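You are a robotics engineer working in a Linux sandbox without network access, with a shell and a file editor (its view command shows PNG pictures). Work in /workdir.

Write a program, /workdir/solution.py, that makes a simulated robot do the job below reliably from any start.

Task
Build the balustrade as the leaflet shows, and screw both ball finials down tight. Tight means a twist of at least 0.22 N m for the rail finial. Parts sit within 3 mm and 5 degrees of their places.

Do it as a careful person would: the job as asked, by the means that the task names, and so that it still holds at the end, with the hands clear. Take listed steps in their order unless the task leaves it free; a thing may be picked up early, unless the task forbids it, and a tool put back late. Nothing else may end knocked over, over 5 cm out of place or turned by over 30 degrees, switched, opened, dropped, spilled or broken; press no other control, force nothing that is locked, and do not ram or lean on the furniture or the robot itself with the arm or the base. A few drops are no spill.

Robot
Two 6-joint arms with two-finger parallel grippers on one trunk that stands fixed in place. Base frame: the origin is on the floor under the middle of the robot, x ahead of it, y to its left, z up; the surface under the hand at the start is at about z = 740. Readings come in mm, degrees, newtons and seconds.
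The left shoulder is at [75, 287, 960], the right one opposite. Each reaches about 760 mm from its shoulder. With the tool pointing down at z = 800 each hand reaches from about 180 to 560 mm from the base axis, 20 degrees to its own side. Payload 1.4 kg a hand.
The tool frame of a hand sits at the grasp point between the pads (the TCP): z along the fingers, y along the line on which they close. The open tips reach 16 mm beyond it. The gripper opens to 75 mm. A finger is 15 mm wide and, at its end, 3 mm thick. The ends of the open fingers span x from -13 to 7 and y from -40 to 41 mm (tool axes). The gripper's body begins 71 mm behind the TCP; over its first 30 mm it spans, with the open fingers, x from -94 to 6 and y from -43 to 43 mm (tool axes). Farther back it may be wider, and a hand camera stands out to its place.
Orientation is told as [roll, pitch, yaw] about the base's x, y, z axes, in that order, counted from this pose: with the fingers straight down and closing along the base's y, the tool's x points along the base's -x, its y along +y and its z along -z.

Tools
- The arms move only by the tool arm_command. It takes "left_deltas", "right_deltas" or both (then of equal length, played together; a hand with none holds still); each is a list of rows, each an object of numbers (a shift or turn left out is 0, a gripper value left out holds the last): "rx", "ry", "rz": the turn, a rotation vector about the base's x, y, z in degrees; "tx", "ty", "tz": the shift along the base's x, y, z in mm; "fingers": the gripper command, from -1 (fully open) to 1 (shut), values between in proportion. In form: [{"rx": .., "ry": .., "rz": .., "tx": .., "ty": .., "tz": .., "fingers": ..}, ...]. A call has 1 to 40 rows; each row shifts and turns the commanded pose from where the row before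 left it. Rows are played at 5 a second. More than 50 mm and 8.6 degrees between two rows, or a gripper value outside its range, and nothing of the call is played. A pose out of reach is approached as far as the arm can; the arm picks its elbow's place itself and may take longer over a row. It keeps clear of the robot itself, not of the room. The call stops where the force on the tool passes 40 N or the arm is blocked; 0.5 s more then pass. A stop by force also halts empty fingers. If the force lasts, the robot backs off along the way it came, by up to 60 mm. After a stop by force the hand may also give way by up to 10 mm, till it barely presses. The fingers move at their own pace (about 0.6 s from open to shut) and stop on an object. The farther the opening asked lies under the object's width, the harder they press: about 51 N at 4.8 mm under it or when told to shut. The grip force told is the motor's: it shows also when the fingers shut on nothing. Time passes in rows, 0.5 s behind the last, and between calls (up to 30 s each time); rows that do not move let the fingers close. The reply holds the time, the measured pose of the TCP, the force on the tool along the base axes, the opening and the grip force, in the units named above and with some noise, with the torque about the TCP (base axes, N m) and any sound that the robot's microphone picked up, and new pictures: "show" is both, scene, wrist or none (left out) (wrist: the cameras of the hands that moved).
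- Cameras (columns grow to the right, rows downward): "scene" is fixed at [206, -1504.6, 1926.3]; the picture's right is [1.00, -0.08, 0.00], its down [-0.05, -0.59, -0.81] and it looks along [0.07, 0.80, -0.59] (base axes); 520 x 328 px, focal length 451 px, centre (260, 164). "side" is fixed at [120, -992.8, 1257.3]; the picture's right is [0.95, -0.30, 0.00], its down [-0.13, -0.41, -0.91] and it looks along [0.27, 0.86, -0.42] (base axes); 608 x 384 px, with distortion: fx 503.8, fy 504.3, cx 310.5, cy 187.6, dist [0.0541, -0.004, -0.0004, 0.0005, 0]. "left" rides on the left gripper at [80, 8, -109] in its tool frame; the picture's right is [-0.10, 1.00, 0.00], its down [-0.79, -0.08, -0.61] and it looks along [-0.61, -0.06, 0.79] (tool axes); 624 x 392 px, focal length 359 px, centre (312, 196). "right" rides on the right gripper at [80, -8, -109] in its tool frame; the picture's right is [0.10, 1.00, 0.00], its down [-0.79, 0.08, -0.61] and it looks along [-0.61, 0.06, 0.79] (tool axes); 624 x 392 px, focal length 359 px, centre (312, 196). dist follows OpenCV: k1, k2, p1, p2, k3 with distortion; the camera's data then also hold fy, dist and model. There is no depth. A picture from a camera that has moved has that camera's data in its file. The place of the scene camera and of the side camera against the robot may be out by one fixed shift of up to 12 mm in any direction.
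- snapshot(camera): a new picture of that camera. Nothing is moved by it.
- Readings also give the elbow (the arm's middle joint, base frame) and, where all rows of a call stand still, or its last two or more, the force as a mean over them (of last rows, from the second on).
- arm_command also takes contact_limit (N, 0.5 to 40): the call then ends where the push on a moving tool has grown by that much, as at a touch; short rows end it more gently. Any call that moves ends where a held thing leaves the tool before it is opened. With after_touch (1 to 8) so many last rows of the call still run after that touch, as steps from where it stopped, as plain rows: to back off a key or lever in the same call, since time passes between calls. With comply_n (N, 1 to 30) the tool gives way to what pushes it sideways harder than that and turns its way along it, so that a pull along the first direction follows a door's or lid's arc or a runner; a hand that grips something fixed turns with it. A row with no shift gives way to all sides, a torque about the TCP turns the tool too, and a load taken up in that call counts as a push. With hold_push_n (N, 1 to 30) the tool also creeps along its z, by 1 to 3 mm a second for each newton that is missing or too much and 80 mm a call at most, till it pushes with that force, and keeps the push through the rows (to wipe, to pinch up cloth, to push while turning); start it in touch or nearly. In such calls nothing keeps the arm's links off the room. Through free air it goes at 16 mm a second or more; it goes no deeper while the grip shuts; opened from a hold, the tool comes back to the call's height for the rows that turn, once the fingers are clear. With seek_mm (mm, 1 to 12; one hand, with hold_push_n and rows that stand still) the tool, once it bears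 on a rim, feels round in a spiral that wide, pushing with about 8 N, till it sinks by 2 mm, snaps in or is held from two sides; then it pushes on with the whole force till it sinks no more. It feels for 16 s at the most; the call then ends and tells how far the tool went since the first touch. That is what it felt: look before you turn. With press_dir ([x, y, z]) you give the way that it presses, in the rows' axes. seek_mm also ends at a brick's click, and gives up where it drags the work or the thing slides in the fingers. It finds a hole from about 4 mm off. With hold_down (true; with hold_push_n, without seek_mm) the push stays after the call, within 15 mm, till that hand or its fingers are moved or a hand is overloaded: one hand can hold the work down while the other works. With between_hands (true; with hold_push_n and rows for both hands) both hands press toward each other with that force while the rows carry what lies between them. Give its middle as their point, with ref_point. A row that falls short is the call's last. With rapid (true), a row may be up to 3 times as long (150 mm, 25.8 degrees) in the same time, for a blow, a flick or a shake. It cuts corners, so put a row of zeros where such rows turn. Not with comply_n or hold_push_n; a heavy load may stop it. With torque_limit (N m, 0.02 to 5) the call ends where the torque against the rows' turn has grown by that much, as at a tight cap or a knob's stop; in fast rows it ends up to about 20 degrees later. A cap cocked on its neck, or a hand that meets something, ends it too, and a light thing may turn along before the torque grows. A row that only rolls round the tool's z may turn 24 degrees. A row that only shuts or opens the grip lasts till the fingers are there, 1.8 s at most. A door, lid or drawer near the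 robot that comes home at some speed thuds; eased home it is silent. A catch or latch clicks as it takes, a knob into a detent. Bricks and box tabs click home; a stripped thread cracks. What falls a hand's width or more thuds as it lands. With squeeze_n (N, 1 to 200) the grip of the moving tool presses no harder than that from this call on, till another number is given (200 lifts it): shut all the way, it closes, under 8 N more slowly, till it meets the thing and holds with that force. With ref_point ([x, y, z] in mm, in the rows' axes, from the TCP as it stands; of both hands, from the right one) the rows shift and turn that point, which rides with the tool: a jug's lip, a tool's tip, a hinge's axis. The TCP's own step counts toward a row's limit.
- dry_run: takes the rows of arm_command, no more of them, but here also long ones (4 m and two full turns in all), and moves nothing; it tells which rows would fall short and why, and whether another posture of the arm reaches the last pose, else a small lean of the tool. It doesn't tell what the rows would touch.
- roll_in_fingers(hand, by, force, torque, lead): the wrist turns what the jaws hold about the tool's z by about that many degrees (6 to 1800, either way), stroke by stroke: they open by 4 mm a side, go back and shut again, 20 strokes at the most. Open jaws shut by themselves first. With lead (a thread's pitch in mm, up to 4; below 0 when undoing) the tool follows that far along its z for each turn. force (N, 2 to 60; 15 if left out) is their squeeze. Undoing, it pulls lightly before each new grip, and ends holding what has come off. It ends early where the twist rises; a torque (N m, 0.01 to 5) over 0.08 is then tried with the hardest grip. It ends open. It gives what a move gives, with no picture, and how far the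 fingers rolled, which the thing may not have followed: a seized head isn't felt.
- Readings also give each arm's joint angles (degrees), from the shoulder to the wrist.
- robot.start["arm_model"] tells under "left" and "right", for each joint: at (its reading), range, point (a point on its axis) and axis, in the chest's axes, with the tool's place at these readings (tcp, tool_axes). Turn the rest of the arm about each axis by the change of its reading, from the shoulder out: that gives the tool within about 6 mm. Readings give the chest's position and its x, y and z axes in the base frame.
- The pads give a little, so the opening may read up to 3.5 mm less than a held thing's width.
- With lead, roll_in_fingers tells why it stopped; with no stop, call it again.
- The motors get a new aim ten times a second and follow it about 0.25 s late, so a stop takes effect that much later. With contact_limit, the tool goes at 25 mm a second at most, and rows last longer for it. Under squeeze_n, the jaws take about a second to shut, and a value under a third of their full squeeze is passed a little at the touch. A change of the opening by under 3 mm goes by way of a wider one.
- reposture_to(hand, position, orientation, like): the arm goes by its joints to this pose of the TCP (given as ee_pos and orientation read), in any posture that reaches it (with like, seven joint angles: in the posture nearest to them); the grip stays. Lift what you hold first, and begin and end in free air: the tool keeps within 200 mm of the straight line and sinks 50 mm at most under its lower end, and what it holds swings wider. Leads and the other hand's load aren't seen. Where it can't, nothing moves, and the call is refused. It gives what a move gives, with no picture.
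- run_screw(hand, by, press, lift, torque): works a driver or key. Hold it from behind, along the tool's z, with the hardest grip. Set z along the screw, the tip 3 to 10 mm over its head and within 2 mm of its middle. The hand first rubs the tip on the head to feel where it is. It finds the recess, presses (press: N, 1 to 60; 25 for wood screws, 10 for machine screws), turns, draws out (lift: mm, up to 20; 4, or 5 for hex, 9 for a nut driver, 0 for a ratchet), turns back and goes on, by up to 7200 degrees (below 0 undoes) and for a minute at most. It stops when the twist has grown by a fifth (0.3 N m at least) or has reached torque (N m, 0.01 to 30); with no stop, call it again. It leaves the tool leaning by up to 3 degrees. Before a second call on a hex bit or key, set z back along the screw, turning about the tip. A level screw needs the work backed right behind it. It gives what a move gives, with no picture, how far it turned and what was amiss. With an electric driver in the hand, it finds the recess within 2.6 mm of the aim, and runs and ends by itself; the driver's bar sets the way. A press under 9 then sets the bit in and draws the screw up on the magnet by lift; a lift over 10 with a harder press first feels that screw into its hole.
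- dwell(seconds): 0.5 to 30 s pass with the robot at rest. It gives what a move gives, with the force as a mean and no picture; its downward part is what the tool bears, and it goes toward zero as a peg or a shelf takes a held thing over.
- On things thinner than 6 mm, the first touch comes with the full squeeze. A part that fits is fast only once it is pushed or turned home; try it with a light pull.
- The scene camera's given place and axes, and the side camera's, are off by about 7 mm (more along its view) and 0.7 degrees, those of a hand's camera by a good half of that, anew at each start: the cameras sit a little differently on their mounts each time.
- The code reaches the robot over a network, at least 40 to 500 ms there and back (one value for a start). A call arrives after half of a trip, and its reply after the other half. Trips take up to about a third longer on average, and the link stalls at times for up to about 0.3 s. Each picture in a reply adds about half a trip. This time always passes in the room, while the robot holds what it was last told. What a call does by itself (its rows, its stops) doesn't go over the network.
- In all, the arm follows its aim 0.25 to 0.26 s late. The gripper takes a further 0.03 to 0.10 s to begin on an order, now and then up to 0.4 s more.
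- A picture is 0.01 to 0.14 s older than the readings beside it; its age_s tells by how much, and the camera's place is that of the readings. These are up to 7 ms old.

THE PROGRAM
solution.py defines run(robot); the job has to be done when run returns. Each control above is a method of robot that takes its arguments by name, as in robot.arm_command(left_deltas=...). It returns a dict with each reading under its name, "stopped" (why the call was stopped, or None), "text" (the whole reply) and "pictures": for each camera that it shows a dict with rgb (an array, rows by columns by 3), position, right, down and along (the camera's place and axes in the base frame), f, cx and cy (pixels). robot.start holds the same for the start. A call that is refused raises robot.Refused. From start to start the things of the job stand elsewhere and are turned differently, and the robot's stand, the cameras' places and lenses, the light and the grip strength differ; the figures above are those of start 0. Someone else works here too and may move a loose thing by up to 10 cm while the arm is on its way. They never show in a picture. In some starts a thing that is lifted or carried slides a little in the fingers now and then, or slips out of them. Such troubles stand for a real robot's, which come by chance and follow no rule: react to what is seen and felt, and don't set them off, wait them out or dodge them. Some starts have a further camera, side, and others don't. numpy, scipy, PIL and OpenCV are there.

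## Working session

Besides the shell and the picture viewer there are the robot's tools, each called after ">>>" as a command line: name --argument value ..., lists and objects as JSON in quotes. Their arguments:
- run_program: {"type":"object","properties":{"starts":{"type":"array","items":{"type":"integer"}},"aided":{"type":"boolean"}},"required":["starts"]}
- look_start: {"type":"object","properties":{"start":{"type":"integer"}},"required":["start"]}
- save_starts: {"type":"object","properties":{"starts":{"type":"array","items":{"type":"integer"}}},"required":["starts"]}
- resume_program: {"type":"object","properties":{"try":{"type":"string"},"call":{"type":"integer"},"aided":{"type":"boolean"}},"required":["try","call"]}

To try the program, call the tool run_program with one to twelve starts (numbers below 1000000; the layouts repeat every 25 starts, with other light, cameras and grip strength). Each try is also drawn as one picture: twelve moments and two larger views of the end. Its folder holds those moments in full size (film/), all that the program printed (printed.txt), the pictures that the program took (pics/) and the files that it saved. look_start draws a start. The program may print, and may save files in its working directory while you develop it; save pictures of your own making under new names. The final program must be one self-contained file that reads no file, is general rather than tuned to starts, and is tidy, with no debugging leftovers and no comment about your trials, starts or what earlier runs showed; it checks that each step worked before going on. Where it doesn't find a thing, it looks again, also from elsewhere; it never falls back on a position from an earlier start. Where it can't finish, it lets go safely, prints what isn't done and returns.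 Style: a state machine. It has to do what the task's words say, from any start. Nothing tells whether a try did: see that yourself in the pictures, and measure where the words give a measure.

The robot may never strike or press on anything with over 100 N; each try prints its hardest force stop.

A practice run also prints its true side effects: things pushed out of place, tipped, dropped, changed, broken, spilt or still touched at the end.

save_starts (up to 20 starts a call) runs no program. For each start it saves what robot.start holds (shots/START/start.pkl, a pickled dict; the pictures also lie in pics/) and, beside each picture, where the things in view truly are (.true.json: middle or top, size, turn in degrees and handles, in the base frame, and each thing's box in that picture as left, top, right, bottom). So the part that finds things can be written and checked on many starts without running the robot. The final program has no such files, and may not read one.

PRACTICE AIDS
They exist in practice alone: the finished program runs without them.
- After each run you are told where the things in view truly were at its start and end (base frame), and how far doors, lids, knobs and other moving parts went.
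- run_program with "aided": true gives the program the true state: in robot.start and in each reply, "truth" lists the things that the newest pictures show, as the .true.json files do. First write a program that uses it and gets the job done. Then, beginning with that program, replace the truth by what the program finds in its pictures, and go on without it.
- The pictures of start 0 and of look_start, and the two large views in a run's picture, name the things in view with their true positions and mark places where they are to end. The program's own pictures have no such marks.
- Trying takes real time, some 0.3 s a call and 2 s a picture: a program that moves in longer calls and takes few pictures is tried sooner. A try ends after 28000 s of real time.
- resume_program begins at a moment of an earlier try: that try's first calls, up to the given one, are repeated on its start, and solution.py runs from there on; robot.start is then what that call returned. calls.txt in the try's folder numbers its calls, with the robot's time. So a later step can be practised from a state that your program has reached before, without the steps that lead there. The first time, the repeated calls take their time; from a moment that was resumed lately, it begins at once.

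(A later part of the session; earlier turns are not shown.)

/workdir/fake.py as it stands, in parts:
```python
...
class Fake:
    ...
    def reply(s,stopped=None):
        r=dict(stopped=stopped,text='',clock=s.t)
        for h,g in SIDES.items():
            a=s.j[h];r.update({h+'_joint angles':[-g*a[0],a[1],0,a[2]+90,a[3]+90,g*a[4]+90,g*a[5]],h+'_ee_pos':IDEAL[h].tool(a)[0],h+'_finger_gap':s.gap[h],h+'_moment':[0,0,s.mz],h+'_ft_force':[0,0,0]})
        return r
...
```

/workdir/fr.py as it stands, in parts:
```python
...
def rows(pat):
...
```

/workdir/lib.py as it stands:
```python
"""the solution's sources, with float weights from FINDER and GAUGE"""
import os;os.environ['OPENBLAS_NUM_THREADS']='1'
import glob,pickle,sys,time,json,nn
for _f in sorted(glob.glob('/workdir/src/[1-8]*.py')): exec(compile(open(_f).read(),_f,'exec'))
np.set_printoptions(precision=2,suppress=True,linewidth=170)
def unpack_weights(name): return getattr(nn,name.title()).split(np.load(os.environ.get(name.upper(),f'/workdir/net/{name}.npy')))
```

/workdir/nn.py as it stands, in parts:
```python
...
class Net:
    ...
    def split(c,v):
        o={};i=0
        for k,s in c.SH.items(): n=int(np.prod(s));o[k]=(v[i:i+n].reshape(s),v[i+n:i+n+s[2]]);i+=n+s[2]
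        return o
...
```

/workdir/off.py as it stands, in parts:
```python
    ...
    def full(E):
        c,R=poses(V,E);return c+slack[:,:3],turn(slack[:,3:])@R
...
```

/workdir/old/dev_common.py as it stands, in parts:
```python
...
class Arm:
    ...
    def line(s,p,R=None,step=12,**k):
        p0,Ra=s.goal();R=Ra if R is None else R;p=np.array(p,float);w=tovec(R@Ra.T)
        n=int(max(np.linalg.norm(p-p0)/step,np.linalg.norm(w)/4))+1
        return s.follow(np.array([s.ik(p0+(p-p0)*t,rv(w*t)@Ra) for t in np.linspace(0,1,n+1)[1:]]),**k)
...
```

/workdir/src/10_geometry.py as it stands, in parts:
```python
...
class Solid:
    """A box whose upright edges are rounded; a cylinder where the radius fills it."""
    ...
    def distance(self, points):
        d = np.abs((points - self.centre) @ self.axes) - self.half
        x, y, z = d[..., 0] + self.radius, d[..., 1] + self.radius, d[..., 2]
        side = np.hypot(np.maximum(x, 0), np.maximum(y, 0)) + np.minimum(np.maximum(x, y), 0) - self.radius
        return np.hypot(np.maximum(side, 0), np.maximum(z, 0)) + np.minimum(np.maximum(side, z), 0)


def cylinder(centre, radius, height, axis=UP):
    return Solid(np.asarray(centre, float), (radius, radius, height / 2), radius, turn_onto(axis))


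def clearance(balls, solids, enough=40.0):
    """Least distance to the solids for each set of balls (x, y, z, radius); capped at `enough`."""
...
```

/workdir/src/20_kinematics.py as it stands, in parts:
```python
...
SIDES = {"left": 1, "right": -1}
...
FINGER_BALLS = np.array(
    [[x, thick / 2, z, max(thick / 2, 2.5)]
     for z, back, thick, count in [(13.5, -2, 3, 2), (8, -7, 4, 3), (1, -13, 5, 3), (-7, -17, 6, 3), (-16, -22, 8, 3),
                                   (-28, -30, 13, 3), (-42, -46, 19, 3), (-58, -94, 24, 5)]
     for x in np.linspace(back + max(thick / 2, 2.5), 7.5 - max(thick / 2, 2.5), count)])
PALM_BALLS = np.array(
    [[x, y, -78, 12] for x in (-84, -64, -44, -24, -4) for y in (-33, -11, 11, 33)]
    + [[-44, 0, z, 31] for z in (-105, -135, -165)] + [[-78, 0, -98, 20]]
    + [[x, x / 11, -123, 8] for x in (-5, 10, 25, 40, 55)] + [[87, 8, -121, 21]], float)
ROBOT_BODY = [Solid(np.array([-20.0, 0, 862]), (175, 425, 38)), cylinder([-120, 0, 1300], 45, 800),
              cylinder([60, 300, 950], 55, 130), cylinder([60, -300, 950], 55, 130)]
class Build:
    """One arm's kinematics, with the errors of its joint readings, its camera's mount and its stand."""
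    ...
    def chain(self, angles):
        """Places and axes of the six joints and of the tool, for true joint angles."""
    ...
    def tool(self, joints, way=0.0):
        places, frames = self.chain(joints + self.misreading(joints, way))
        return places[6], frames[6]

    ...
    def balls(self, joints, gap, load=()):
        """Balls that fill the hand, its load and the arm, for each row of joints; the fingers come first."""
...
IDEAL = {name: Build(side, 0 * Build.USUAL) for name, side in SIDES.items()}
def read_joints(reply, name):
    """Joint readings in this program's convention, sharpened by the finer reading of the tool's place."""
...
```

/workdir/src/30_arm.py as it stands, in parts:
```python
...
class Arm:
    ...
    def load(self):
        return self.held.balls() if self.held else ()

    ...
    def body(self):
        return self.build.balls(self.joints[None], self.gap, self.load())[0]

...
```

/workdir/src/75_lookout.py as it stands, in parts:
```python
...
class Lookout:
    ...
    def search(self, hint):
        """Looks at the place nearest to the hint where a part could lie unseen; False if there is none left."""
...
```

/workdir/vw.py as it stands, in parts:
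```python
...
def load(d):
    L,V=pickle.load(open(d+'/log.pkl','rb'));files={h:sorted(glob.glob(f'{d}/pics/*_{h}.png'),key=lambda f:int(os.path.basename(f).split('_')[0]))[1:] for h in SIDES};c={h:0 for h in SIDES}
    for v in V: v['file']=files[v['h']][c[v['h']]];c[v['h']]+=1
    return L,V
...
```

```bash
cd /workdir; cat > held.py <<'E'
from lib import *
np.set_printoptions(precision=0,suppress=True,linewidth=200)
for d in sorted(glob.glob(f'runs/{sys.argv[1]}_*')):
    L,V=pickle.load(open(d+'/log.pkl','rb'))
    for n,name,k,r,st,A in L:
        if name=='arm_command' and (r['stopped'] or 'out of reach' in r['text']):
            h='left' if 'left_deltas' in k else 'right';o='left' if h=='right' else 'right';cmd,goal,E=A[h]
            print(d[-2:],n,st,h,k[h+'_deltas'],'cmd',cmd,'goal',goal,'j',read_joints(r,h),'p',np.array(r[h+'_ee_pos']),'\n    ',r['stopped'] and r['stopped'][:90],[x[:250] for x in r['text'].split('\n') if 'reach' in x])
E
python3 held.py 015; python3 - <<'E'
from lib import *
B=pickle.load(open('runs/015_start78/body.pkl','rb'))
import collections,re
print(collections.Counter(re.sub(r'[-\d.]+','#',t)[:330] for a,p,t in B).most_common(12))
for d in sorted(glob.glob('runs/015_*')):
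    L,V=pickle.load(open(d+'/log.pkl','rb'));q=[l[3] for l in L if 'clock' in l[3]];print(d,round(q[0]['wall']%1e5),round(q[-1]['wall']-q[0]['wall']),q[-1]['clock'],len(L),len(V))
E
```

```text
76 311 CHOOSE right 14 cmd [-17.  33.  15. -43.   6. -61.] goal [ 41.  47. -14. -33.  10. -92.] j [ 11.  41.  -1. -36.   8. -78.] p [ 434. -165.  815.] 
     stopped in row 9 (right hand): the arm was blocked; the commanded pose is now the measured []
78 380 PICK right 3 cmd [-48.  29.  37. -31.  14. -25.] goal [-48.  33.  37. -38.  13. -24.] j [-47.  29.  36. -32.  13. -25.] p [ 202. -370.  822.] 
     stopped in row 1 (right hand): the arm was blocked (arm near the robot's body); the comman ["right hand out of reach, approached as far as the arm can: row 1 (row 1: the arm would meet the robot's body; short by 17.0 mm and 3.0 degrees)"]
78 599 PICK left 3 cmd [ -72.   41.   13. -101.   -1.    2.] goal [ -72.   43.   13. -105.   -0.    2.] j [-72.  42.   9. -98.   0.   3.] p [ 228. -214.  805.] 
     None ["left hand out of reach, approached as far as the arm can: row 2 (row 2: the arm would meet the robot's body; short by 8.0 mm and 0.0 degrees)"]
88 151 FIT right 7 cmd [ 16.  46. -51. -14.  37.  67.] goal [ 10.  30. -24. -13.  49.  89.] j [ 11.  33. -29. -13.  46.  83.] p [ 472. -126. 1003.] 
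     None ['right hand out of reach, approached as far as the arm can: row 5 (row 5: the arm would meet the other arm; short by 4.0 mm and 1.0 degrees)']
90 48 PICK right 24 cmd [  6.  10.  48. -53.  16. -67.] goal [ 24.   4.  59. -50. -15.  38.] j [ 21.   4.  56. -51. -13.  29.] p [ 208. -305.  819.] 
     stopped in row 22 (right hand): the arm was blocked (arm near the robot's body); the comma []
90 88 PICK right 9 cmd [ 41.   7.  45. -46.  -5.   9.] goal [ 67.  31.  17. -33.  -9.  20.] j [ 60.  26.  24. -37.  -8.  17.] p [ 213. -110.  828.] 
     stopped in row 8 (right hand): the arm was blocked (arm near the robot's body); the comman []
90 100 PICK right 25 cmd [  6. -10.  57. -45.   6. -56.] goal [ 67.  31.  18. -34. -10.  21.] j [ 62.  28.  21. -35.  -8.  14.] p [208. -94. 827.] 
     stopped in row 23 (right hand): the arm was blocked (arm near the robot's body); the comma []
90 105 RECOVER right 11 cmd [ 62.  28.  21. -35.  -8.  13.] goal [ 62.  19.   9. -14.  -8.  14.] j [ 62.  28.  21. -35.  -8.  13.] p [208. -94. 827.] 
     stopped in row 1 (right hand): the arm was blocked (arm near the robot's body); the comman []
90 112 CHOOSE right 7 cmd [ 61.  17.   7. -11.  -8.  14.] goal [ 67.  33.  -2. -34.  -3. -10.] j [ 67.  32.  -2. -33.  -3.  -8.] p [205.  41. 868.] 
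     None ["right hand out of reach, approached as far as the arm can: row 6 (row 6: the arm would meet the robot's body; short by 6.0 mm and 1.0 degrees)"]
90 124 PICK right 18 cmd [ 11.   9.  49. -50.  -4.   3.] goal [ 67.  27.  21. -37.  -8.  22.] j [ 63.  24.  23. -41.  -4.  20.] p [209. -66. 833.] 
     stopped in row 17 (right hand): the arm was blocked (arm near the robot's body); the comma []
96 53 SET_DOWN right 33 cmd [-70. -11.  -9. -21.   1.  -1.] goal [ 46.  13.  47. -89.  45.  55.] j [ 46.  13.  47. -88.  45.  55.] p [224.   3. 830.] 
     None ['right hand out of reach, approached as far as the arm can: row 32 (row 32: the arm would meet the other arm; short by 4.0 mm and 1.0 degrees)']
97 258 SET_DOWN left 27 cmd [-30.  72. -43. -74. -63. -39.] goal [-73.   8.  22. -70.  -1.   2.] j [-57. -14.  15. -82. -26.  -2.] p [ 224.  -88. 1198.] 
     None ['left hand out of reach, approached as far as the arm can: row 17 (row 17: the arm would meet the other arm; short by 20.0 mm and 3.0 degrees)']
[('every row is in reach', 181), ("right hand would fall short: row # (row #: the arm would meet the robot's body; short by # mm and # degrees; no clear posture reaches the last pose from here; it does with the tool turned by [#, #, #] degrees about the base axes)", 7), ("left hand would fall short: row # (row #: the arm would meet the robot's body; short by # mm and # degrees; no clear posture reaches the last pose from here; it does with the tool turned by [#, #, #] degrees about the base axes)", 4), ("left hand would fall short: row #, #, #, #, #, #, #, # (row #: the arm would meet the robot's body; short by # mm and # degrees; no clear posture reaches the last pose from here)", 4), ("left hand would fall short: row #, #, # (row #: the arm would meet the robot's body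; short by # mm and # degrees; no clear posture reaches the last pose from here; it does with the tool turned by [#, #, #] degrees about the base axes)", 3), ("left hand would fall short: row #, # (row #: the arm would meet the robot's body; short by # mm and # degrees; no clear posture reaches the last pose from here)", 3), ("left hand would fall short: row #, #, #, #, #, # (row #: the arm would meet the robot's body; short by # mm and # degrees; no clear posture reaches the last pose from here)", 3), ("left hand would fall short: row #, #, #, #, #, #, #, #, #, #, # (row #: the arm would meet the robot's body; short by # mm and # degrees; no clear posture reaches the last pose from here)", 3), ("left hand would fall short: row #, # (row #: the arm would meet the robot's body; short by # mm and # degrees; no clear posture reaches the last pose from here; it does with the tool turned by [#, #, #] degrees about the base axes)", 3), ("left hand would fall short: row #, #, # (row #: the arm would meet the robot's body; short by # mm and # degrees; no clear posture reaches the last pose from here)", 3), ("right hand would fall short: row #, #, #, #, #, # (row #: the arm would meet the robot's body; short by # mm and # degrees; no clear posture reaches the last pose from here)", 3), ("left hand would fall short: row #, #, #, #, #, #, #, # (row #: the arm would meet the robot's body; short by # mm and # degrees; no clear posture reaches the last pose from here; it does with the tool turned by [#, #, #] degrees about the base axes)", 2)]
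runs/015_start75 80267 1151 867.3 357 60
runs/015_start76 80387 1282 850.6 316 93
runs/015_start77 80386 1153 707.7 273 68
runs/015_start78 80267 1407 860.6 607 89
runs/015_start82 80267 1175 657.2 255 68
runs/015_start83 80324 1018 787.3 336 68
runs/015_start88 80325 1332 883.8 330 93
runs/015_start90 80385 471 341.6 125 35
runs/015_start91 80267 1396 840.6 352 87
runs/015_start92 80327 1267 857.2 351 93
runs/015_start96 80386 611 435.7 164 44
runs/015_start97 80322 1244 853.2 307 86
```

```bash
cd /workdir; cat > body.py <<'E'
from lib import *
import re
np.set_printoptions(precision=0,suppress=True,linewidth=200)
B=pickle.load(open('runs/015_start78/body.pkl','rb'));rows=[];free=[]
for a,p,t in B:
    m=re.search(r'short: row (\d+)[^(]*\(row \d+: ([^;]*); short by ([\d.]+) mm and ([\d.]+)',t)
    if t.startswith('every'): free.append((a,p[1:]))
    elif m:
        k=int(m[1]);free.append((a,p[1:k]))
        if 'body' in m[2]: rows.append((a,p[k-1],p[k],float(m[3])))
        else: print(m[2],p[k])
    else: print(t[:100])
if __name__=='__main__':
  for a,p0,p1,s in sorted(rows,key=lambda r:IDEAL[r[0]].tool(r[2])[0][1]*SIDES[r[0]]):
    I=IDEAL[a];b=I.balls(p1[None],50)[0];d=np.array([S.distance(b[:,:3])-b[:,3] for S in ROBOT_BODY]);si,bi=np.unravel_index(d.argmin(),d.shape);M=[1,SIDES[a],1];pl,fr=I.chain(p1)
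    print(a[0],p1*np.where([1,0,0,0,1,1],SIDES[a],1),'tcp',pl[6]*M,'w',pl[4]*M,'j4',pl[3]*M,'solid',si,'ball',bi-len(b),b[bi,:3]*M,'d %.0f'%d.min(),s)
E
python3 body.py
```

```text
the arm would meet the other arm [-84.  40. -19. -84.  33.   6.]
the arm would meet the other arm [-86.  49. -41. -16.  43.  69.]
the arm would meet the other arm [ -73.   56.  -14. -110.  -41.   57.]
the arm would meet the other arm [-85.  54. -16. -68.  53. -25.]
the arm would meet the other arm [-84.  36. -28. -40.  35. -67.]
the arm would meet the other arm [ 83.  40. -31. -58.   4. -19.]
the arm would meet the other arm [ 71.  58. -35. -65.  -7. -82.]
the arm would meet the other arm [  85.   29.    1. -100.   -8.   84.]
l [ -77.   52.   -8. -114.   21.   10.] tcp [ 258. -318.  868.] w [ 177. -201.  965.] j4 [ 162. -134.  991.] solid 0 ball -9 [ 179. -198.  826.] d 3 3.0
l [-80.  70. -31. -77.  40. -86.] tcp [ 301. -265.  800.] w [ 153. -233.  881.] j4 [ 145. -189.  940.] solid 0 ball -16 [ 154. -233.  880.] d -32 13.0
l [ -65.   50.    8. -107.  -62. -104.] tcp [ 180. -255.  838.] w [ 254. -115.  906.] j4 [231. -64. 954.] solid 0 ball -43 [ 152. -153.  855.] d -15 6.0
l [-95.  43.   0. -90.  61. -88.] tcp [ 186. -216.  948.] w [  22. -173.  978.] j4 [  26. -119. 1029.] solid 3 ball -35 [  74. -257.  951.] d -22 13.0
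l [-98.  22.  13. -89.  32. -70.] tcp [ 111. -214.  990.] w [   2. -109. 1072.] j4 [  11.  -50. 1115.] solid 3 ball -80 [ 102. -228. 1017.] d 26 7.0
r [-58.  55.   4. -95. -56.  70.] tcp [ 174. -195.  822.] w [300. -91. 877.] j4 [277. -54. 936.] solid 0 ball -9 [166. -72. 906.] d -9 4.0
l [-61.  50.   0. -93. -67.  31.] tcp [ 153. -195.  863.] w [ 293. -113.  922.] j4 [269. -70. 977.] solid 0 ball -62 [ 131. -201.  883.] d -20 8.0
r [-59.  56. -22. -36. -63.  -9.] tcp [ 159. -151.  866.] w [ 305. -111.  948.] j4 [ 304. -109. 1022.] solid 0 ball -87 [ 134. -154.  883.] d -20 8.0
r [-66.  18.  39. -92. -27. -27.] tcp [166. -78. 830.] w [195.   0. 981.] j4 [ 177.   39. 1041.] solid 0 ball -70 [139. -56. 876.] d -26 7.0
r [-63.  25.  26. -80.  31.  67.] tcp [304. -62. 830.] w [228. -28. 981.] j4 [ 212.    4. 1045.] solid 0 ball -9 [159. -61. 865.] d -17 6.0
l [-55.  25.  41. -92. -29.  60.] tcp [169. -59. 812.] w [242.  37. 934.] j4 [ 224.   64. 1001.] solid 0 ball -9 [105.  28. 915.] d -6 6.0
l [ -39.   46.   44. -131.  -56.   39.] tcp [230. -32. 768.] w [309. 101. 844.] j4 [271. 131. 900.] solid 0 ball -9 [177. 103. 803.] d 10 5.0
r [ -50.   20.   48. -111.  -10.   25.] tcp [274. -31. 805.] w [258.  61. 949.] j4 [ 226.  100. 1003.] solid 0 ball -9 [175.  76. 839.] d -1 6.0
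l [-49.  35.  44. -97. -56. -78.] tcp [192. -26. 752.] w [256.  72. 878.] j4 [240.  90. 948.] solid 0 ball -43 [156.  12. 846.] d -11 6.0
r [-50.  46.  15. -42. -31.  53.] tcp [162.  -1. 781.] w [291.  24. 891.] j4 [306.   6. 961.] solid 0 ball -9 [158.  12. 929.] d 8 4.0
r [-73.  27.  17. -36.   1. -99.] tcp [201.   0. 829.] w [163. -30. 994.] j4 [ 166.  -41. 1068.] solid 0 ball -43 [127. -56. 882.] d -30 5.0
r [-72.  59.  -4. -23.  42. -81.] tcp [304.  20. 792.] w [185. -77. 869.] j4 [ 197. -114.  932.] solid 0 ball -7 [190. -92. 894.] d -1 4.0
l [-63.   0.  39. -44.   4.  69.] tcp [152.  60. 873.] w [ 178.   72. 1042.] j4 [ 175.   78. 1116.] solid 0 ball -75 [144.  89. 887.] d -15 6.0
l [-49.  27.  25. -39. -29. -19.] tcp [170.  72. 828.] w [271.  59. 967.] j4 [ 282.   46. 1039.] solid 0 ball -59 [144.  64. 836.] d -14 7.0
r [-64.  37.  30. -76.  58.  18.] tcp [317.  74. 792.] w [207.  -8. 896.] j4 [203.   2. 969.] solid 0 ball -9 [176. 108. 826.] d -0 3.0
r [-49.  -0.  57. -76. -26. -20.] tcp [173.  81. 820.] w [208. 129. 982.] j4 [ 192.  147. 1051.] solid 0 ball -64 [147.  99. 881.] d -20 5.0
r [-36.  35.  24. -31. -44. -19.] tcp [175.  89. 836.] w [316. 116. 931.] j4 [344.  96. 996.] solid 0 ball -87 [152.  73. 848.] d -5 5.0
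l [-50.  11.  52. -71.  -9.  30.] tcp [170.  94. 789.] w [217. 111. 954.] j4 [ 210.  119. 1027.] solid 0 ball -9 [ 96. 156. 902.] d -19 7.0
r [-70.  35.  19. -19.  33. -97.] tcp [267.  99. 854.] w [169.  -2. 952.] j4 [ 183.  -42. 1012.] solid 0 ball -15 [161.  45. 892.] d -14 4.0
l [-74.  11.  44. -50.  38. -73.] tcp [254. 116. 874.] w [130.  57. 977.] j4 [ 131.   50. 1050.] solid 0 ball -38 [138.  89. 880.] d -29 2.0
l [-47.  37.  22. -30.  -8.  17.] tcp [174. 127. 806.] w [280.  67. 928.] j4 [304.  41. 993.] solid 0 ball -50 [165.  99. 821.] d 6 4.0
r [-36.  42.  18. -18. -20.  20.] tcp [175. 130. 836.] w [322. 111. 923.] j4 [362.  82. 978.] solid 0 ball -87 [158. 105. 831.] d 1 5.0
l [-56.  -5.  49. -50.   1.  11.] tcp [166. 131. 855.] w [ 184.  115. 1026.] j4 [ 180.  122. 1099.] solid 0 ball -47 [141. 112. 883.] d -21 6.0
l [-58.  27.  33. -42.  13. -68.] tcp [245. 149. 801.] w [215.  55. 941.] j4 [ 227.   35. 1011.] solid 0 ball -43 [165.  89. 837.] d -2 7.0
r [-32.  50.  15. -11. -14.  37.] tcp [174. 150. 826.] w [332. 129. 890.] j4 [383.  97. 934.] solid 0 ball -62 [160. 176. 831.] d 2 4.0
l [ -68.   15.   55.  -64.   51. -107.] tcp [290. 151. 861.] w [144.  96. 933.] j4 [ 146.   90. 1006.] solid 0 ball -17 [165. 108. 913.] d -14 3.0
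l [-14.  31.  41. -36. -32.  47.] tcp [174. 154. 828.] w [296. 242. 910.] j4 [339. 232. 970.] solid 0 ball -84 [149. 169. 830.] d -8 4.0
l [-48.   6.  42. -37. -15. -41.] tcp [168. 155. 852.] w [ 222.  119. 1011.] j4 [ 231.  109. 1084.] solid 0 ball -62 [139. 158. 847.] d -19 4.0
r [-29.  12.  46. -34. -38. -94.] tcp [170. 162. 829.] w [258. 192. 973.] j4 [ 285.  177. 1041.] solid 0 ball -86 [143. 169. 836.] d -14 5.0
r [-35.  36.  26. -25. -25. -37.] tcp [174. 163. 817.] w [304. 128. 925.] j4 [340. 102. 983.] solid 0 ball -84 [149. 156. 830.] d -8 4.0
l [-23.  40.  40. -34. -41. -96.] tcp [153. 179. 769.] w [281. 207. 880.] j4 [329. 187. 933.] solid 0 ball -45 [163. 191. 824.] d -1 6.0
l [-53.  44.  25. -30.   2. -15.] tcp [172. 180. 784.] w [240.  60. 886.] j4 [268.  22. 943.] solid 0 ball -39 [160. 132. 831.] d -7 7.0
r [-44.  31.  29. -44.  43.  57.] tcp [296. 191. 797.] w [283.  85. 931.] j4 [ 297.   71. 1002.] solid 0 ball -9 [175. 124. 853.] d -1 6.0
r [ -8. -13.  59. -21. -21.  41.] tcp [100. 206. 898.] w [ 201.  281. 1016.] j4 [ 232.  277. 1083.] solid 0 ball -88 [110. 181. 886.] d -16 6.0
r [-39.  30.  37. -33.  -2. -14.] tcp [169. 217. 811.] w [264. 133. 927.] j4 [296. 107. 989.] solid 0 ball -75 [152. 196. 831.] d -7 7.0
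l [-57.  36.  34. -30.  31. -53.] tcp [249. 220. 827.] w [206.  74. 907.] j4 [232.  35. 965.] solid 0 ball -38 [171. 130. 830.] d 4 3.0
l [ -6.   6.  55. -41. -12.  49.] tcp [170. 223. 831.] w [254. 281. 969.] j4 [ 278.  279. 1039.] solid 0 ball -81 [148. 239. 835.] d -10 5.0
l [ -9.  28.  41. -37. -21. -22.] tcp [175. 235. 808.] w [302. 260. 921.] j4 [342. 253. 983.] solid 0 ball -56 [163. 215. 823.] d 5 5.0
l [-60.   6.  46. -28.  29.  11.] tcp [178. 238. 879.] w [166. 114. 998.] j4 [ 181.   87. 1066.] solid 0 ball -44 [144. 199. 895.] d -15 6.0
r [-59.  51.  35. -44.  31. -12.] tcp [206. 239. 757.] w [191.  84. 831.] j4 [216.  41. 885.] solid 0 ball -16 [191.  85. 830.] d 5 6.0
l [ 15.  30.  51. -48. -28.   0.] tcp [169. 247. 796.] w [263. 353. 894.] j4 [302. 363. 956.] solid 2 ball -9 [137. 305. 930.] d 2 4.0
r [ -4.  28.  48. -46. -14.  -9.] tcp [161. 259. 785.] w [283. 283. 904.] j4 [320. 280. 968.] solid 0 ball -9 [148. 310. 924.] d 3 7.0
r [-54.  60.  38. -56.  64. -22.] tcp [277. 269. 769.] w [192. 121. 785.] j4 [222.  80. 839.] solid 0 ball -7 [204. 104. 807.] d 16 3.0
r [-52.   7.  51. -31.  24.  -7.] tcp [173. 271. 866.] w [182. 142. 979.] j4 [ 202.  115. 1045.] solid 0 ball -65 [146. 208. 890.] d -21 5.0
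r [-33.  57.  20. -21.  35.  51.] tcp [220. 274. 773.] w [305. 138. 838.] j4 [356. 105. 879.] solid 0 ball -9 [170. 163. 859.] d -6 7.0
l [-27.  34.  34. -23.  11.   5.] tcp [174. 276. 836.] w [293. 183. 919.] j4 [340. 159. 971.] solid 0 ball -59 [152. 258. 829.] d -5 5.0
l [-37.  47.  38. -40.  14.  -7.] tcp [162. 279. 768.] w [252. 157. 849.] j4 [295. 126. 901.] solid 0 ball -9 [178. 255. 914.] d 6 8.0
l [-25.  22.  50. -44.   5. -23.] tcp [170. 283. 798.] w [258. 208. 926.] j4 [288. 194. 992.] solid 0 ball -47 [157. 255. 827.] d -5 5.0
l [-53.  33.  53. -47.  53. -66.] tcp [268. 287. 842.] w [178. 146. 883.] j4 [206. 109. 941.] solid 0 ball -16 [178. 148. 883.] d -8 3.0
l [-45.  32.  43. -27.  28. -39.] tcp [207. 296. 850.] w [221. 138. 916.] j4 [259.  99. 966.] solid 0 ball -43 [164. 200. 829.] d -3 5.0
r [-14.  28.  49. -43.  22.  35.] tcp [162. 313. 791.] w [271. 246. 907.] j4 [311. 236. 968.] solid 0 ball -9 [133. 232. 914.] d -7 8.0
r [-21.  33.  38. -27.  38.  76.] tcp [204. 317. 812.] w [290. 211. 917.] j4 [338. 192. 969.] solid 0 ball -9 [164. 184. 865.] d -12 8.0
r [-30.   5.  43. -15.  32.  16.] tcp [178. 321. 918.] w [ 241.  195. 1017.] j4 [ 277.  175. 1079.] solid 0 ball -87 [160. 313. 895.] d 3 4.0
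r [ -24.   35.   49.  -47.   17. -106.] tcp [219. 326. 754.] w [253. 213. 879.] j4 [294. 195. 938.] solid 0 ball -68 [162. 262. 817.] d -2 5.0
r [ 24.  10.  49. -36.  -3.   9.] tcp [169. 330. 837.] w [256. 388. 974.] j4 [ 282.  399. 1042.] solid 0 ball -59 [148. 349. 832.] d -10 7.0
l [-33.  39.  53. -60.  31. -85.] tcp [237. 331. 756.] w [225. 191. 856.] j4 [258. 170. 919.] solid 0 ball -34 [179. 253. 798.] d 23 8.0
r [ -5.  35.  39. -33.  20.  16.] tcp [172. 336. 810.] w [306. 280. 903.] j4 [354. 276. 959.] solid 0 ball -62 [162. 364. 815.] d 9 8.0
l [-34.  58.  43. -48.  25. -41.] tcp [167. 343. 746.] w [223. 191. 802.] j4 [273. 158. 847.] solid 0 ball -22 [165. 275. 796.] d 18 10.0
l [  5.  33.  48. -46.   4. -56.] tcp [157. 356. 769.] w [276. 319. 887.] j4 [319. 322. 947.] solid 0 ball -44 [160. 333. 817.] d -1 5.0
l [ 17.  19.  59. -62.  13.  10.] tcp [157. 362. 767.] w [248. 357. 913.] j4 [267. 363. 984.] solid 0 ball -9 [117. 313. 902.] d -19 9.0
l [ 10.  70.  27. -24.  17. -44.] tcp [120. 391. 761.] w [284. 341. 776.] j4 [354. 354. 798.] solid 0 ball -39 [165. 353. 797.] d 17 9.0
r [ -0.  40.  44. -42.  29. -26.] tcp [164. 397. 796.] w [285. 299. 869.] j4 [335. 299. 923.] solid 0 ball -69 [169. 349. 820.] d 5 9.0
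r [ -5.   1.  50. -38.  55.   9.] tcp [218. 418. 911.] w [ 270.  280. 1000.] j4 [ 286.  278. 1072.] solid 3 ball -9 [138. 322. 992.] d 5 5.0
l [  4.  43.  49. -44.  45. -74.] tcp [176. 456. 807.] w [258. 314. 856.] j4 [312. 317. 906.] solid 0 ball -46 [163. 394. 822.] d -2 5.0
r [ 21.  51.  35. -31.  57.  28.] tcp [137. 467. 813.] w [286. 387. 843.] j4 [343. 409. 885.] solid 0 ball -9 [166. 350. 901.] d -10 10.0
r [ 13.  41.  45. -76.  55.  -4.] tcp [225. 481. 762.] w [313. 359. 846.] j4 [325. 361. 919.] solid 0 ball -9 [176. 375. 855.] d -0 4.0
```

```bash
cd /workdir; cat > body2.py <<'E'
from body import *
from scipy.optimize import minimize
M=lambda a:np.array([1,SIDES[a],1,1])
def bl(a,p): return IDEAL[a].balls(p,50)*M(a)
F=np.concatenate([bl(a,p[-14:]) for a,p in free if len(p)]);H=np.concatenate([bl(a,p1[None]) for a,p0,p1,s in rows]);H0=np.concatenate([bl(a,p0[None]) for a,p0,p1,s in rows])
# also free poses from the logs
X=[]
for d in glob.glob('runs/01[45]_*'):
    L,V=pickle.load(open(d+'/log.pkl','rb'))
    for n,name,k,r,st,A in L:
        if name=='arm_command' and not r['stopped'] and 'out of reach' not in r['text']:
            h='left' if 'left_deltas' in k else 'right';X.append(IDEAL[h].balls(A[h][0][None],r[h+'_finger_gap'])[0]*M(h))
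X=np.array(X);X=X[clearance(X,ROBOT_BODY,100)<45];print(len(F),len(H),len(X));F=np.concatenate([F,X])
pickle.dump((F,H,H0),open('body_data.pkl','wb'))
from PIL import Image
im=np.full((700,1500,3),255,'B')
for off,(i,j),sel in((0,(0,2),lambda b:abs(b[:,1])<220),(500,(0,2),lambda b:(abs(b[:,1])>220)&(abs(b[:,1])<400)),(1000,(0,2),lambda b:abs(b[:,1])>400)):
    b=F.reshape(-1,4);b=b[sel(b)&(b[:,0]<260)]
    for x in b: cv2.circle(im,(int(off+x[0]*1.6),int((1130-x[2])*1.6)),int(x[3]*1.6),(150,150,150),-1)
    for x in range(0,300,50): cv2.line(im,(int(off+x*1.6),0),(int(off+x*1.6),700),(255,0,0));cv2.putText(im,str(x),(int(off+x*1.6),12),0,.4,(0,0,0))
    for z in range(750,1130,50): cv2.line(im,(off,int((1130-z)*1.6)),(off+480,int((1130-z)*1.6)),(255,0,0));cv2.putText(im,str(z),(off,int((1130-z)*1.6)),0,.4,(0,0,0))
cv2.imwrite('v/t.png',im)
E
python3 body2.py | tail -1
```

```text
3640 71 305
```

View /workdir/v/t.png

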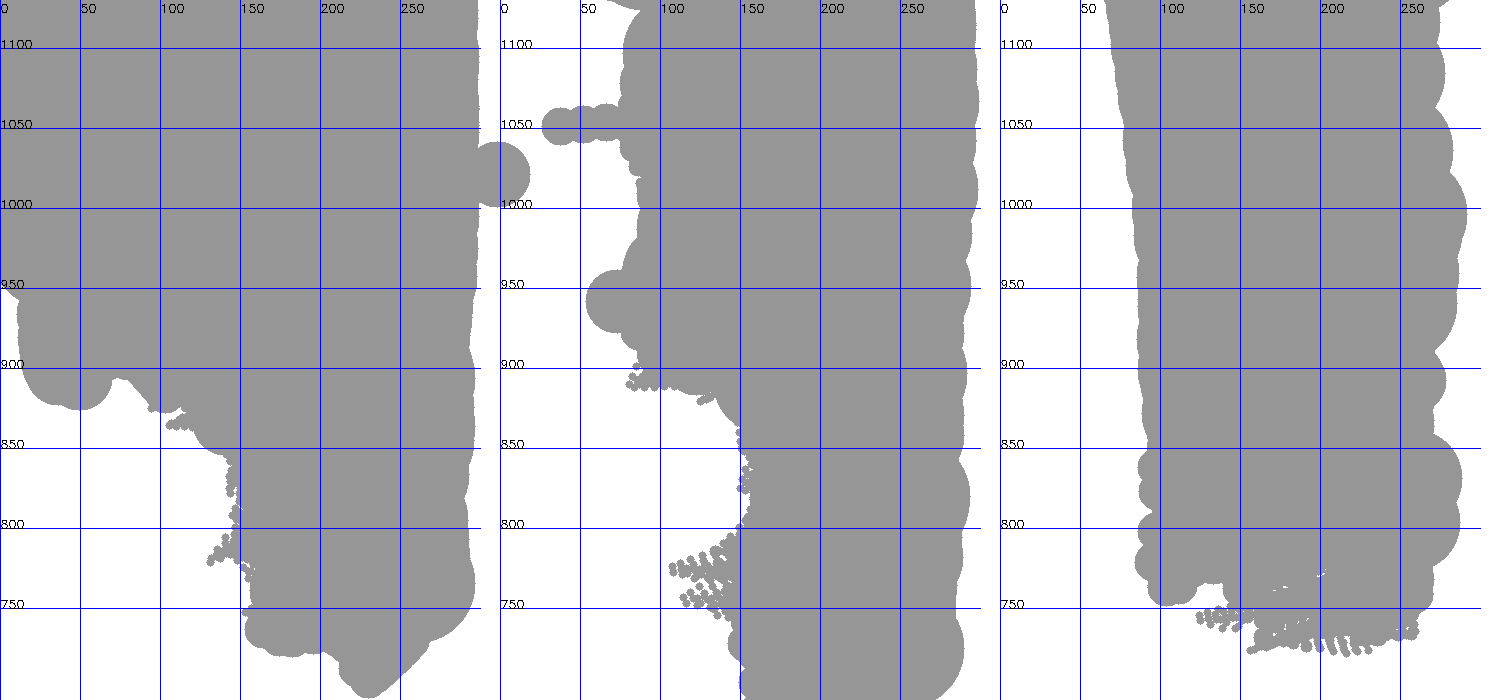

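View /workdir/start0/pics/000_side.png

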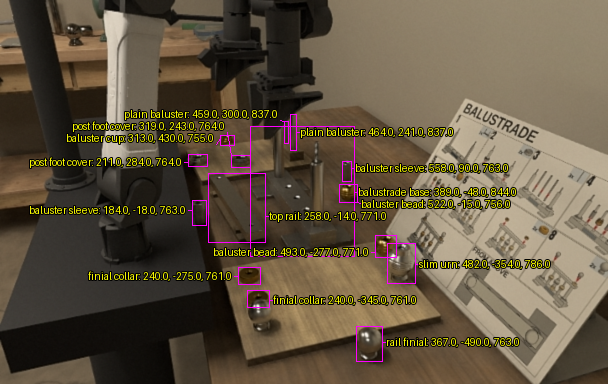

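```bash
cd /workdir; cat > body3.py <<'E'
from lib import *
np.set_printoptions(precision=0,suppress=True,linewidth=200)
S=Solid(np.array([-20.,0,830]),(160,420,30));C=[cylinder([60,300*s,900],50,120) for s in(1,-1)]
for d in sorted(glob.glob(f'runs/01[345]_*')):
    if not os.path.exists(d+'/log.pkl'): continue
    L,V=pickle.load(open(d+'/log.pkl','rb'));prev=None
    for n,name,k,r,st,A in L:
        if name=='arm_command' and r['stopped'] and 'near the robot' in r['stopped']:
            h='left' if 'left_deltas' in k else 'right';j=read_joints(r,h);cmd=A[h][0]
            for B in (IDEAL[h],Build(SIDES[h],A[h][2])):
                b=B.balls(j[None],r[h+'_finger_gap'])[0];dd=np.array([s.distance(b[:,:3])-b[:,3] for s in [S]+C]);si,bi=np.unravel_index(dd.argmin(),dd.shape);print(d[5:],n,h,j,'F',r[h+'_ft_force'],'solid',si,'ball',bi-len(b),b[bi],'d %.0f'%dd.min(),'gap',r[h+'_finger_gap'])
            last=r['text']
print(last)
E
python3 body3.py; python3 vw.py 015_90:86:125; python3 -c "
from lib import *
for i,b in enumerate(PALM_BALLS): print(i-len(PALM_BALLS)-8,b,end=';')
print(len(FINGER_BALLS))"
```

```text
-38 [-84. -33. -78.  12.];-37 [-84. -11. -78.  12.];-36 [-84.  11. -78.  12.];-35 [-84.  33. -78.  12.];-34 [-64. -33. -78.  12.];-33 [-64. -11. -78.  12.];-32 [-64.  11. -78.  12.];-31 [-64.  33. -78.  12.];-30 [-44. -33. -78.  12.];-29 [-44. -11. -78.  12.];-28 [-44.  11. -78.  12.];-27 [-44.  33. -78.  12.];-26 [-24. -33. -78.  12.];-25 [-24. -11. -78.  12.];-24 [-24.  11. -78.  12.];-23 [-24.  33. -78.  12.];-22 [ -4. -33. -78.  12.];-21 [ -4. -11. -78.  12.];-20 [ -4.  11. -78.  12.];-19 [ -4.  33. -78.  12.];-18 [ -44.    0. -105.   31.];-17 [ -44.    0. -135.   31.];-16 [ -44.    0. -165.   31.];-15 [-78.   0. -98.  20.];-14 [  -5.     -0.45 -123.      8.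  ];-13 [  10.      0.91 -123.      8.  ];-12 [  25.      2.27 -123.      8.  ];-11 [  40.      3.64 -123.      8.  ];-10 [  55.    5. -123.    8.];-9 [  87.    8. -121.   21.];25Traceback (most recent call last):
  File "/workdir/body3.py", line 6, in <module>
    L,V=pickle.load(open(d+'/log.pkl','rb'));prev=None
    ^^^
ValueError: too many values to unpack (expected 2)
```

```bash
cd /workdir; sed -i 's/01\[345\]/01[45]/' body3.py; python3 body3.py | cut -c1-400
```

```text
015_start78 380 right [-47.  29.  36. -32.  13. -25.] F [-0.1, -0.7, -0.2] solid 0 ball -39 [ 176. -414.  869.   12.] d 25 gap 53.6
015_start78 380 right [-47.  29.  36. -32.  13. -25.] F [-0.1, -0.7, -0.2] solid 0 ball -39 [ 177. -411.  866.   12.] d 26 gap 53.6
015_start90 48 right [ 21.   4.  56. -51. -13.  29.] F [-0.9, 0.5, -2.1] solid 0 ball -64 [ 185. -264.  870.   12.] d 35 gap 50.2
015_start90 48 right [ 21.   4.  56. -51. -13.  29.] F [-0.9, 0.5, -2.1] solid 0 ball -69 [ 187. -274.  856.   10.] d 38 gap 50.2
015_start90 88 right [ 60.  26.  24. -37.  -8.  17.] F [1.7, 2.6, -1.2] solid 0 ball -69 [179. -89. 866.  10.] d 30 gap 51.3
015_start90 88 right [ 60.  26.  24. -37.  -8.  17.] F [1.7, 2.6, -1.2] solid 0 ball -69 [ 186. -101.  866.   10.] d 37 gap 51.3
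015_start90 100 right [ 62.  28.  21. -35.  -8.  14.] F [0.8, 2.4, 0.0] solid 0 ball -69 [173. -73. 864.  10.] d 24 gap 51.3
015_start90 100 right [ 62.  28.  21. -35.  -8.  14.] F [0.8, 2.4, 0.0] solid 0 ball -69 [181. -86. 864.  10.] d 32 gap 51.3
015_start90 105 right [ 62.  28.  21. -35.  -8.  13.] F [0.8, -1.5, 0.1] solid 0 ball -69 [167. -71. 863.  10.] d 18 gap 63.5
015_start90 105 right [ 62.  28.  21. -35.  -8.  13.] F [0.8, -1.5, 0.1] solid 0 ball -69 [175. -84. 864.  10.] d 26 gap 63.5
015_start90 124 right [ 63.  24.  23. -41.  -4.  20.] F [1.7, 3.3, -1.5] solid 0 ball -69 [174. -56. 873.  10.] d 27 gap 51.3
015_start90 124 right [ 63.  24.  23. -41.  -4.  20.] F [1.7, 3.3, -1.5] solid 0 ball -69 [182. -69. 872.  10.] d 34 gap 51.3
clock: 340.4
left_ee_pos: [169.9, 593.6, 1149.0]
left_orientation: [-0.1, -41.7, 70.0]
left_ft_force: [-1.0, 0.9, -0.4]
left_moment: [0.0, 0.03, 0.01]
left_finger_gap: 0.0
left_finger_force: 43.8
left_joint angles: [-69.4, -9.8, 0.0, 80.5, 67.6, 90.3, 0.4]
left_elbow: [51.0, 277.1, 1219.9]
right_ee_pos: [209.2, -66.5, 832.6]
right_orientation: [-1.6, 6.0, 82.7]
right_ft_force: [1.7, 3.3, -1.5]
right_moment: [-0.03, 0.01, 0.01]
right_finger_gap: 51.3
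right_finger_force: 0.1
right_joint angles: [62.7, 23.5, 0.0, 112.6, 49.0, 93.5, -20.0]
right_elbow: [118.1, -189.2, 1202.2]
right joints allow a turn about the tool's z of: [140.0, -10.0]
chest position: [-0.2, -0.0, 960.1]
chest axes: [[1.0, 0.0, 0.0], [0.0, 1.0, 0.0], [0.0, 0.0, 1.0]]
stops so far: 5
stopped in row 17 (right hand): the arm was blocked (arm near the robot's body); the commanded pose is now the measured one
```

```bash
cd /workdir; cat > body4.py <<'E'
from lib import *
np.set_printoptions(precision=0,suppress=True,linewidth=200)
S=Solid(np.array([-20.,0,830]),(160,420,30));C=[cylinder([60,300*s,900],50,120) for s in(1,-1)];o=[]
for d in sorted(glob.glob(f'runs/0*_*')):
    if not os.path.exists(d+'/log.pkl'): continue
    L=pickle.load(open(d+'/log.pkl','rb'))
    if not(isinstance(L,tuple) and len(L)==2): continue
    for n,name,k,r,st,A in L[0]:
        if name=='arm_command' and not r['stopped']:
            h='left' if 'left_deltas' in k else 'right';j=read_joints(r,h)
            b=IDEAL[h].balls(j[None],r[h+'_finger_gap'])[0];dd=np.array([s.distance(b[:,:3])-b[:,3] for s in [S]+C]);si,bi=np.unravel_index(dd.argmin(),dd.shape)
            if dd.min()<48: o.append((dd.min(),d[5:],n,h,j,si,bi-len(b),b[bi],r[h+'_finger_gap']))
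seen=set()
for x in sorted(o,key=lambda x:x[0]):
    if (x[1],x[2]//10) not in seen: seen.add((x[1],x[2]//10));print('%.0f'%x[0],*x[1:])
F,H,H0=pickle.load(open('body_data.pkl','rb'))
for nm,X in(('H',H),('H0',H0),('F',F)):
    c=clearance(X,[S]+C,100);print(nm,np.percentile(c,[0,5,25,50,75,95,100]))
E
python3 body4.py; python3 vw.py 015_90:80:125
```

```text
12 015_start90 109 right [ 62.  28.  21. -35.  -8.  13.] 0 -69 [162. -70. 863.  10.] 74.9
19 014_start50 94 right [ 73.  53. -17. -81. -37. -38.] 0 -9 [180. 186. 841.  21.] 64.8
20 014_start50 116 right [ 73.  52. -17. -81. -39. -38.] 0 -9 [181. 186. 841.  21.] 64.8
20 014_start50 82 right [ 72.  52. -17. -79. -38. -37.] 0 -9 [181. 179. 842.  21.] 64.8
21 015_start78 384 right [-47.  29.  36. -32.  14. -25.] 0 -39 [ 171. -416.  869.   12.] 65.4
22 014_start53 47 right [  73.   47.   -2. -102.  -10.  -13.] 0 -9 [183. 142. 830.  21.] 64.8
23 014_start53 116 right [  73.   50.   -1. -105.  -10.  -12.] 0 -9 [184. 141. 810.  21.] 64.8
23 014_start53 131 right [  73.   50.   -1. -105.  -10.  -12.] 0 -9 [184. 139. 811.  21.] 64.8
23 014_start53 51 right [  73.   50.   -1. -104.  -10.  -12.] 0 -9 [184. 140. 812.  21.] 64.8
24 014_start53 121 right [  73.   50.   -2. -103.  -10.  -12.] 0 -9 [185. 139. 812.  21.] 74.8
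24 014_start53 98 right [  73.   47.   -1. -103.  -10.  -12.] 0 -9 [185. 141. 829.  21.] 64.8
24 015_start90 92 right [ 60.  26.  24. -36.  -8.  17.] 0 -69 [173. -88. 865.  10.] 63.5
24 014_start53 100 right [  73.   49.   -1. -104.  -10.  -12.] 0 -9 [185. 139. 814.  21.] 64.8
24 015_start97 162 right [ 42.   5.  62. -83. -51. -71.] 0 -9 [ 185. -133.  820.   21.] 36.7
24 015_start78 599 left [-72.  42.   9. -98.   0.   3.] 0 -9 [185. -73. 824.  21.] 49.9
24 015_start78 378 right [-47.  29.  36. -32.  13. -25.] 0 -39 [ 175. -415.  869.   12.] 53.6
25 014_start50 105 right [ 72.  52. -17. -80. -39. -37.] 0 -9 [186. 180. 845.  21.] 64.8
25 015_start97 159 right [ 42.   5.  61. -83. -51. -71.] 0 -9 [ 186. -132.  820.   21.] 36.7
25 015_start90 122 right [ 10.   7.  49. -49.  -4.   2.] 2 -9 [ 156. -298.  950.   21.] 0.0
26 015_start78 601 left [-71.  42.   9. -98.   0.   3.] 0 -9 [187. -72. 825.  21.] 62.0
30 015_start90 52 right [ 21.   4.  56. -51. -13.  29.] 0 -64 [ 180. -259.  869.   12.] 62.3
32 015_start97 132 left [-15.  28.  37. -34.  -8.  16.] 0 -87 [175. 249. 808.   2.] 36.1
33 014_start50 43 left [ 35.  10.  44. -40.   3.  -2.] 0 -87 [175. 394. 823.   2.] 0.0
33 015_start88 188 right [  72.   43.    6. -108.  -31.  -18.] 0 -9 [194. 130. 829.  21.] 38.0
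34 015_start92 281 right [-42.   4.  66. -91. -27. -50.] 0 -19 [ 176. -449.  848.   12.] 54.3
34 015_start96 70 left [-46.  33.  25. -62.   3.  19.] 0 -9 [193. 112. 877.  21.] 48.0
35 015_start97 210 left [ 78.  40.  34. -46. -22.  39.] 0 -72 [155. 457. 791.   6.] 38.0
35 015_start97 209 left [ 78.  40.  35. -47. -22.  39.] 0 -72 [156. 457. 789.   6.] 38.0
36 015_start90 66 right [  9.  16.  48. -43. -10.  17.] 0 -87 [ 178. -312.  804.    2.] 33.4
36 015_start97 126 left [-15.  28.  37. -34.  -7.  14.] 0 -87 [179. 259. 806.   2.] 52.9
36 015_start76 140 right [ 76.  68. -50. -80.   1.  -5.] 0 -9 [197. 245. 868.  21.] 0.0
36 015_start76 139 right [ 76.  68. -50. -80.   1.  -5.] 0 -9 [197. 244. 868.  21.] 0.0
38 015_start88 195 right [  71.   43.    6. -108.  -31.  -19.] 0 -9 [199. 133. 831.  21.] 21.8
38 015_start96 69 left [-46.  32.  24. -60.   3.  19.] 0 -9 [194. 111. 885.  21.] 48.0
39 015_start92 279 right [-42.  -3.  64. -83. -27. -50.] 0 -19 [ 179. -450.  873.   12.] 54.3
44 015_start90 86 right [ 42.   7.  45. -45.  -4.   8.] 2 -9 [ 163. -248.  964.   21.] 0.0
44 014_start50 50 left [-15.  33.  41. -50.   4.  -7.] 0 -9 [185. 296. 907.  21.] 64.8
46 015_start77 244 right [  46.   13.   57. -102.   27.   35.] 0 -64 [198. -75. 835.  12.] 51.3
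48 015_start92 207 left [ 24.   6.  69. -81. -59. -80.] 0 -9 [208. 397. 791.  21.] 38.1
H [-17.  -5.   3.   9.  15.  22.  47.]
H0 [-9.  1.  8. 15. 20. 27. 55.]
F [-15.  17.  41.  60.  80. 100. 100.]
```

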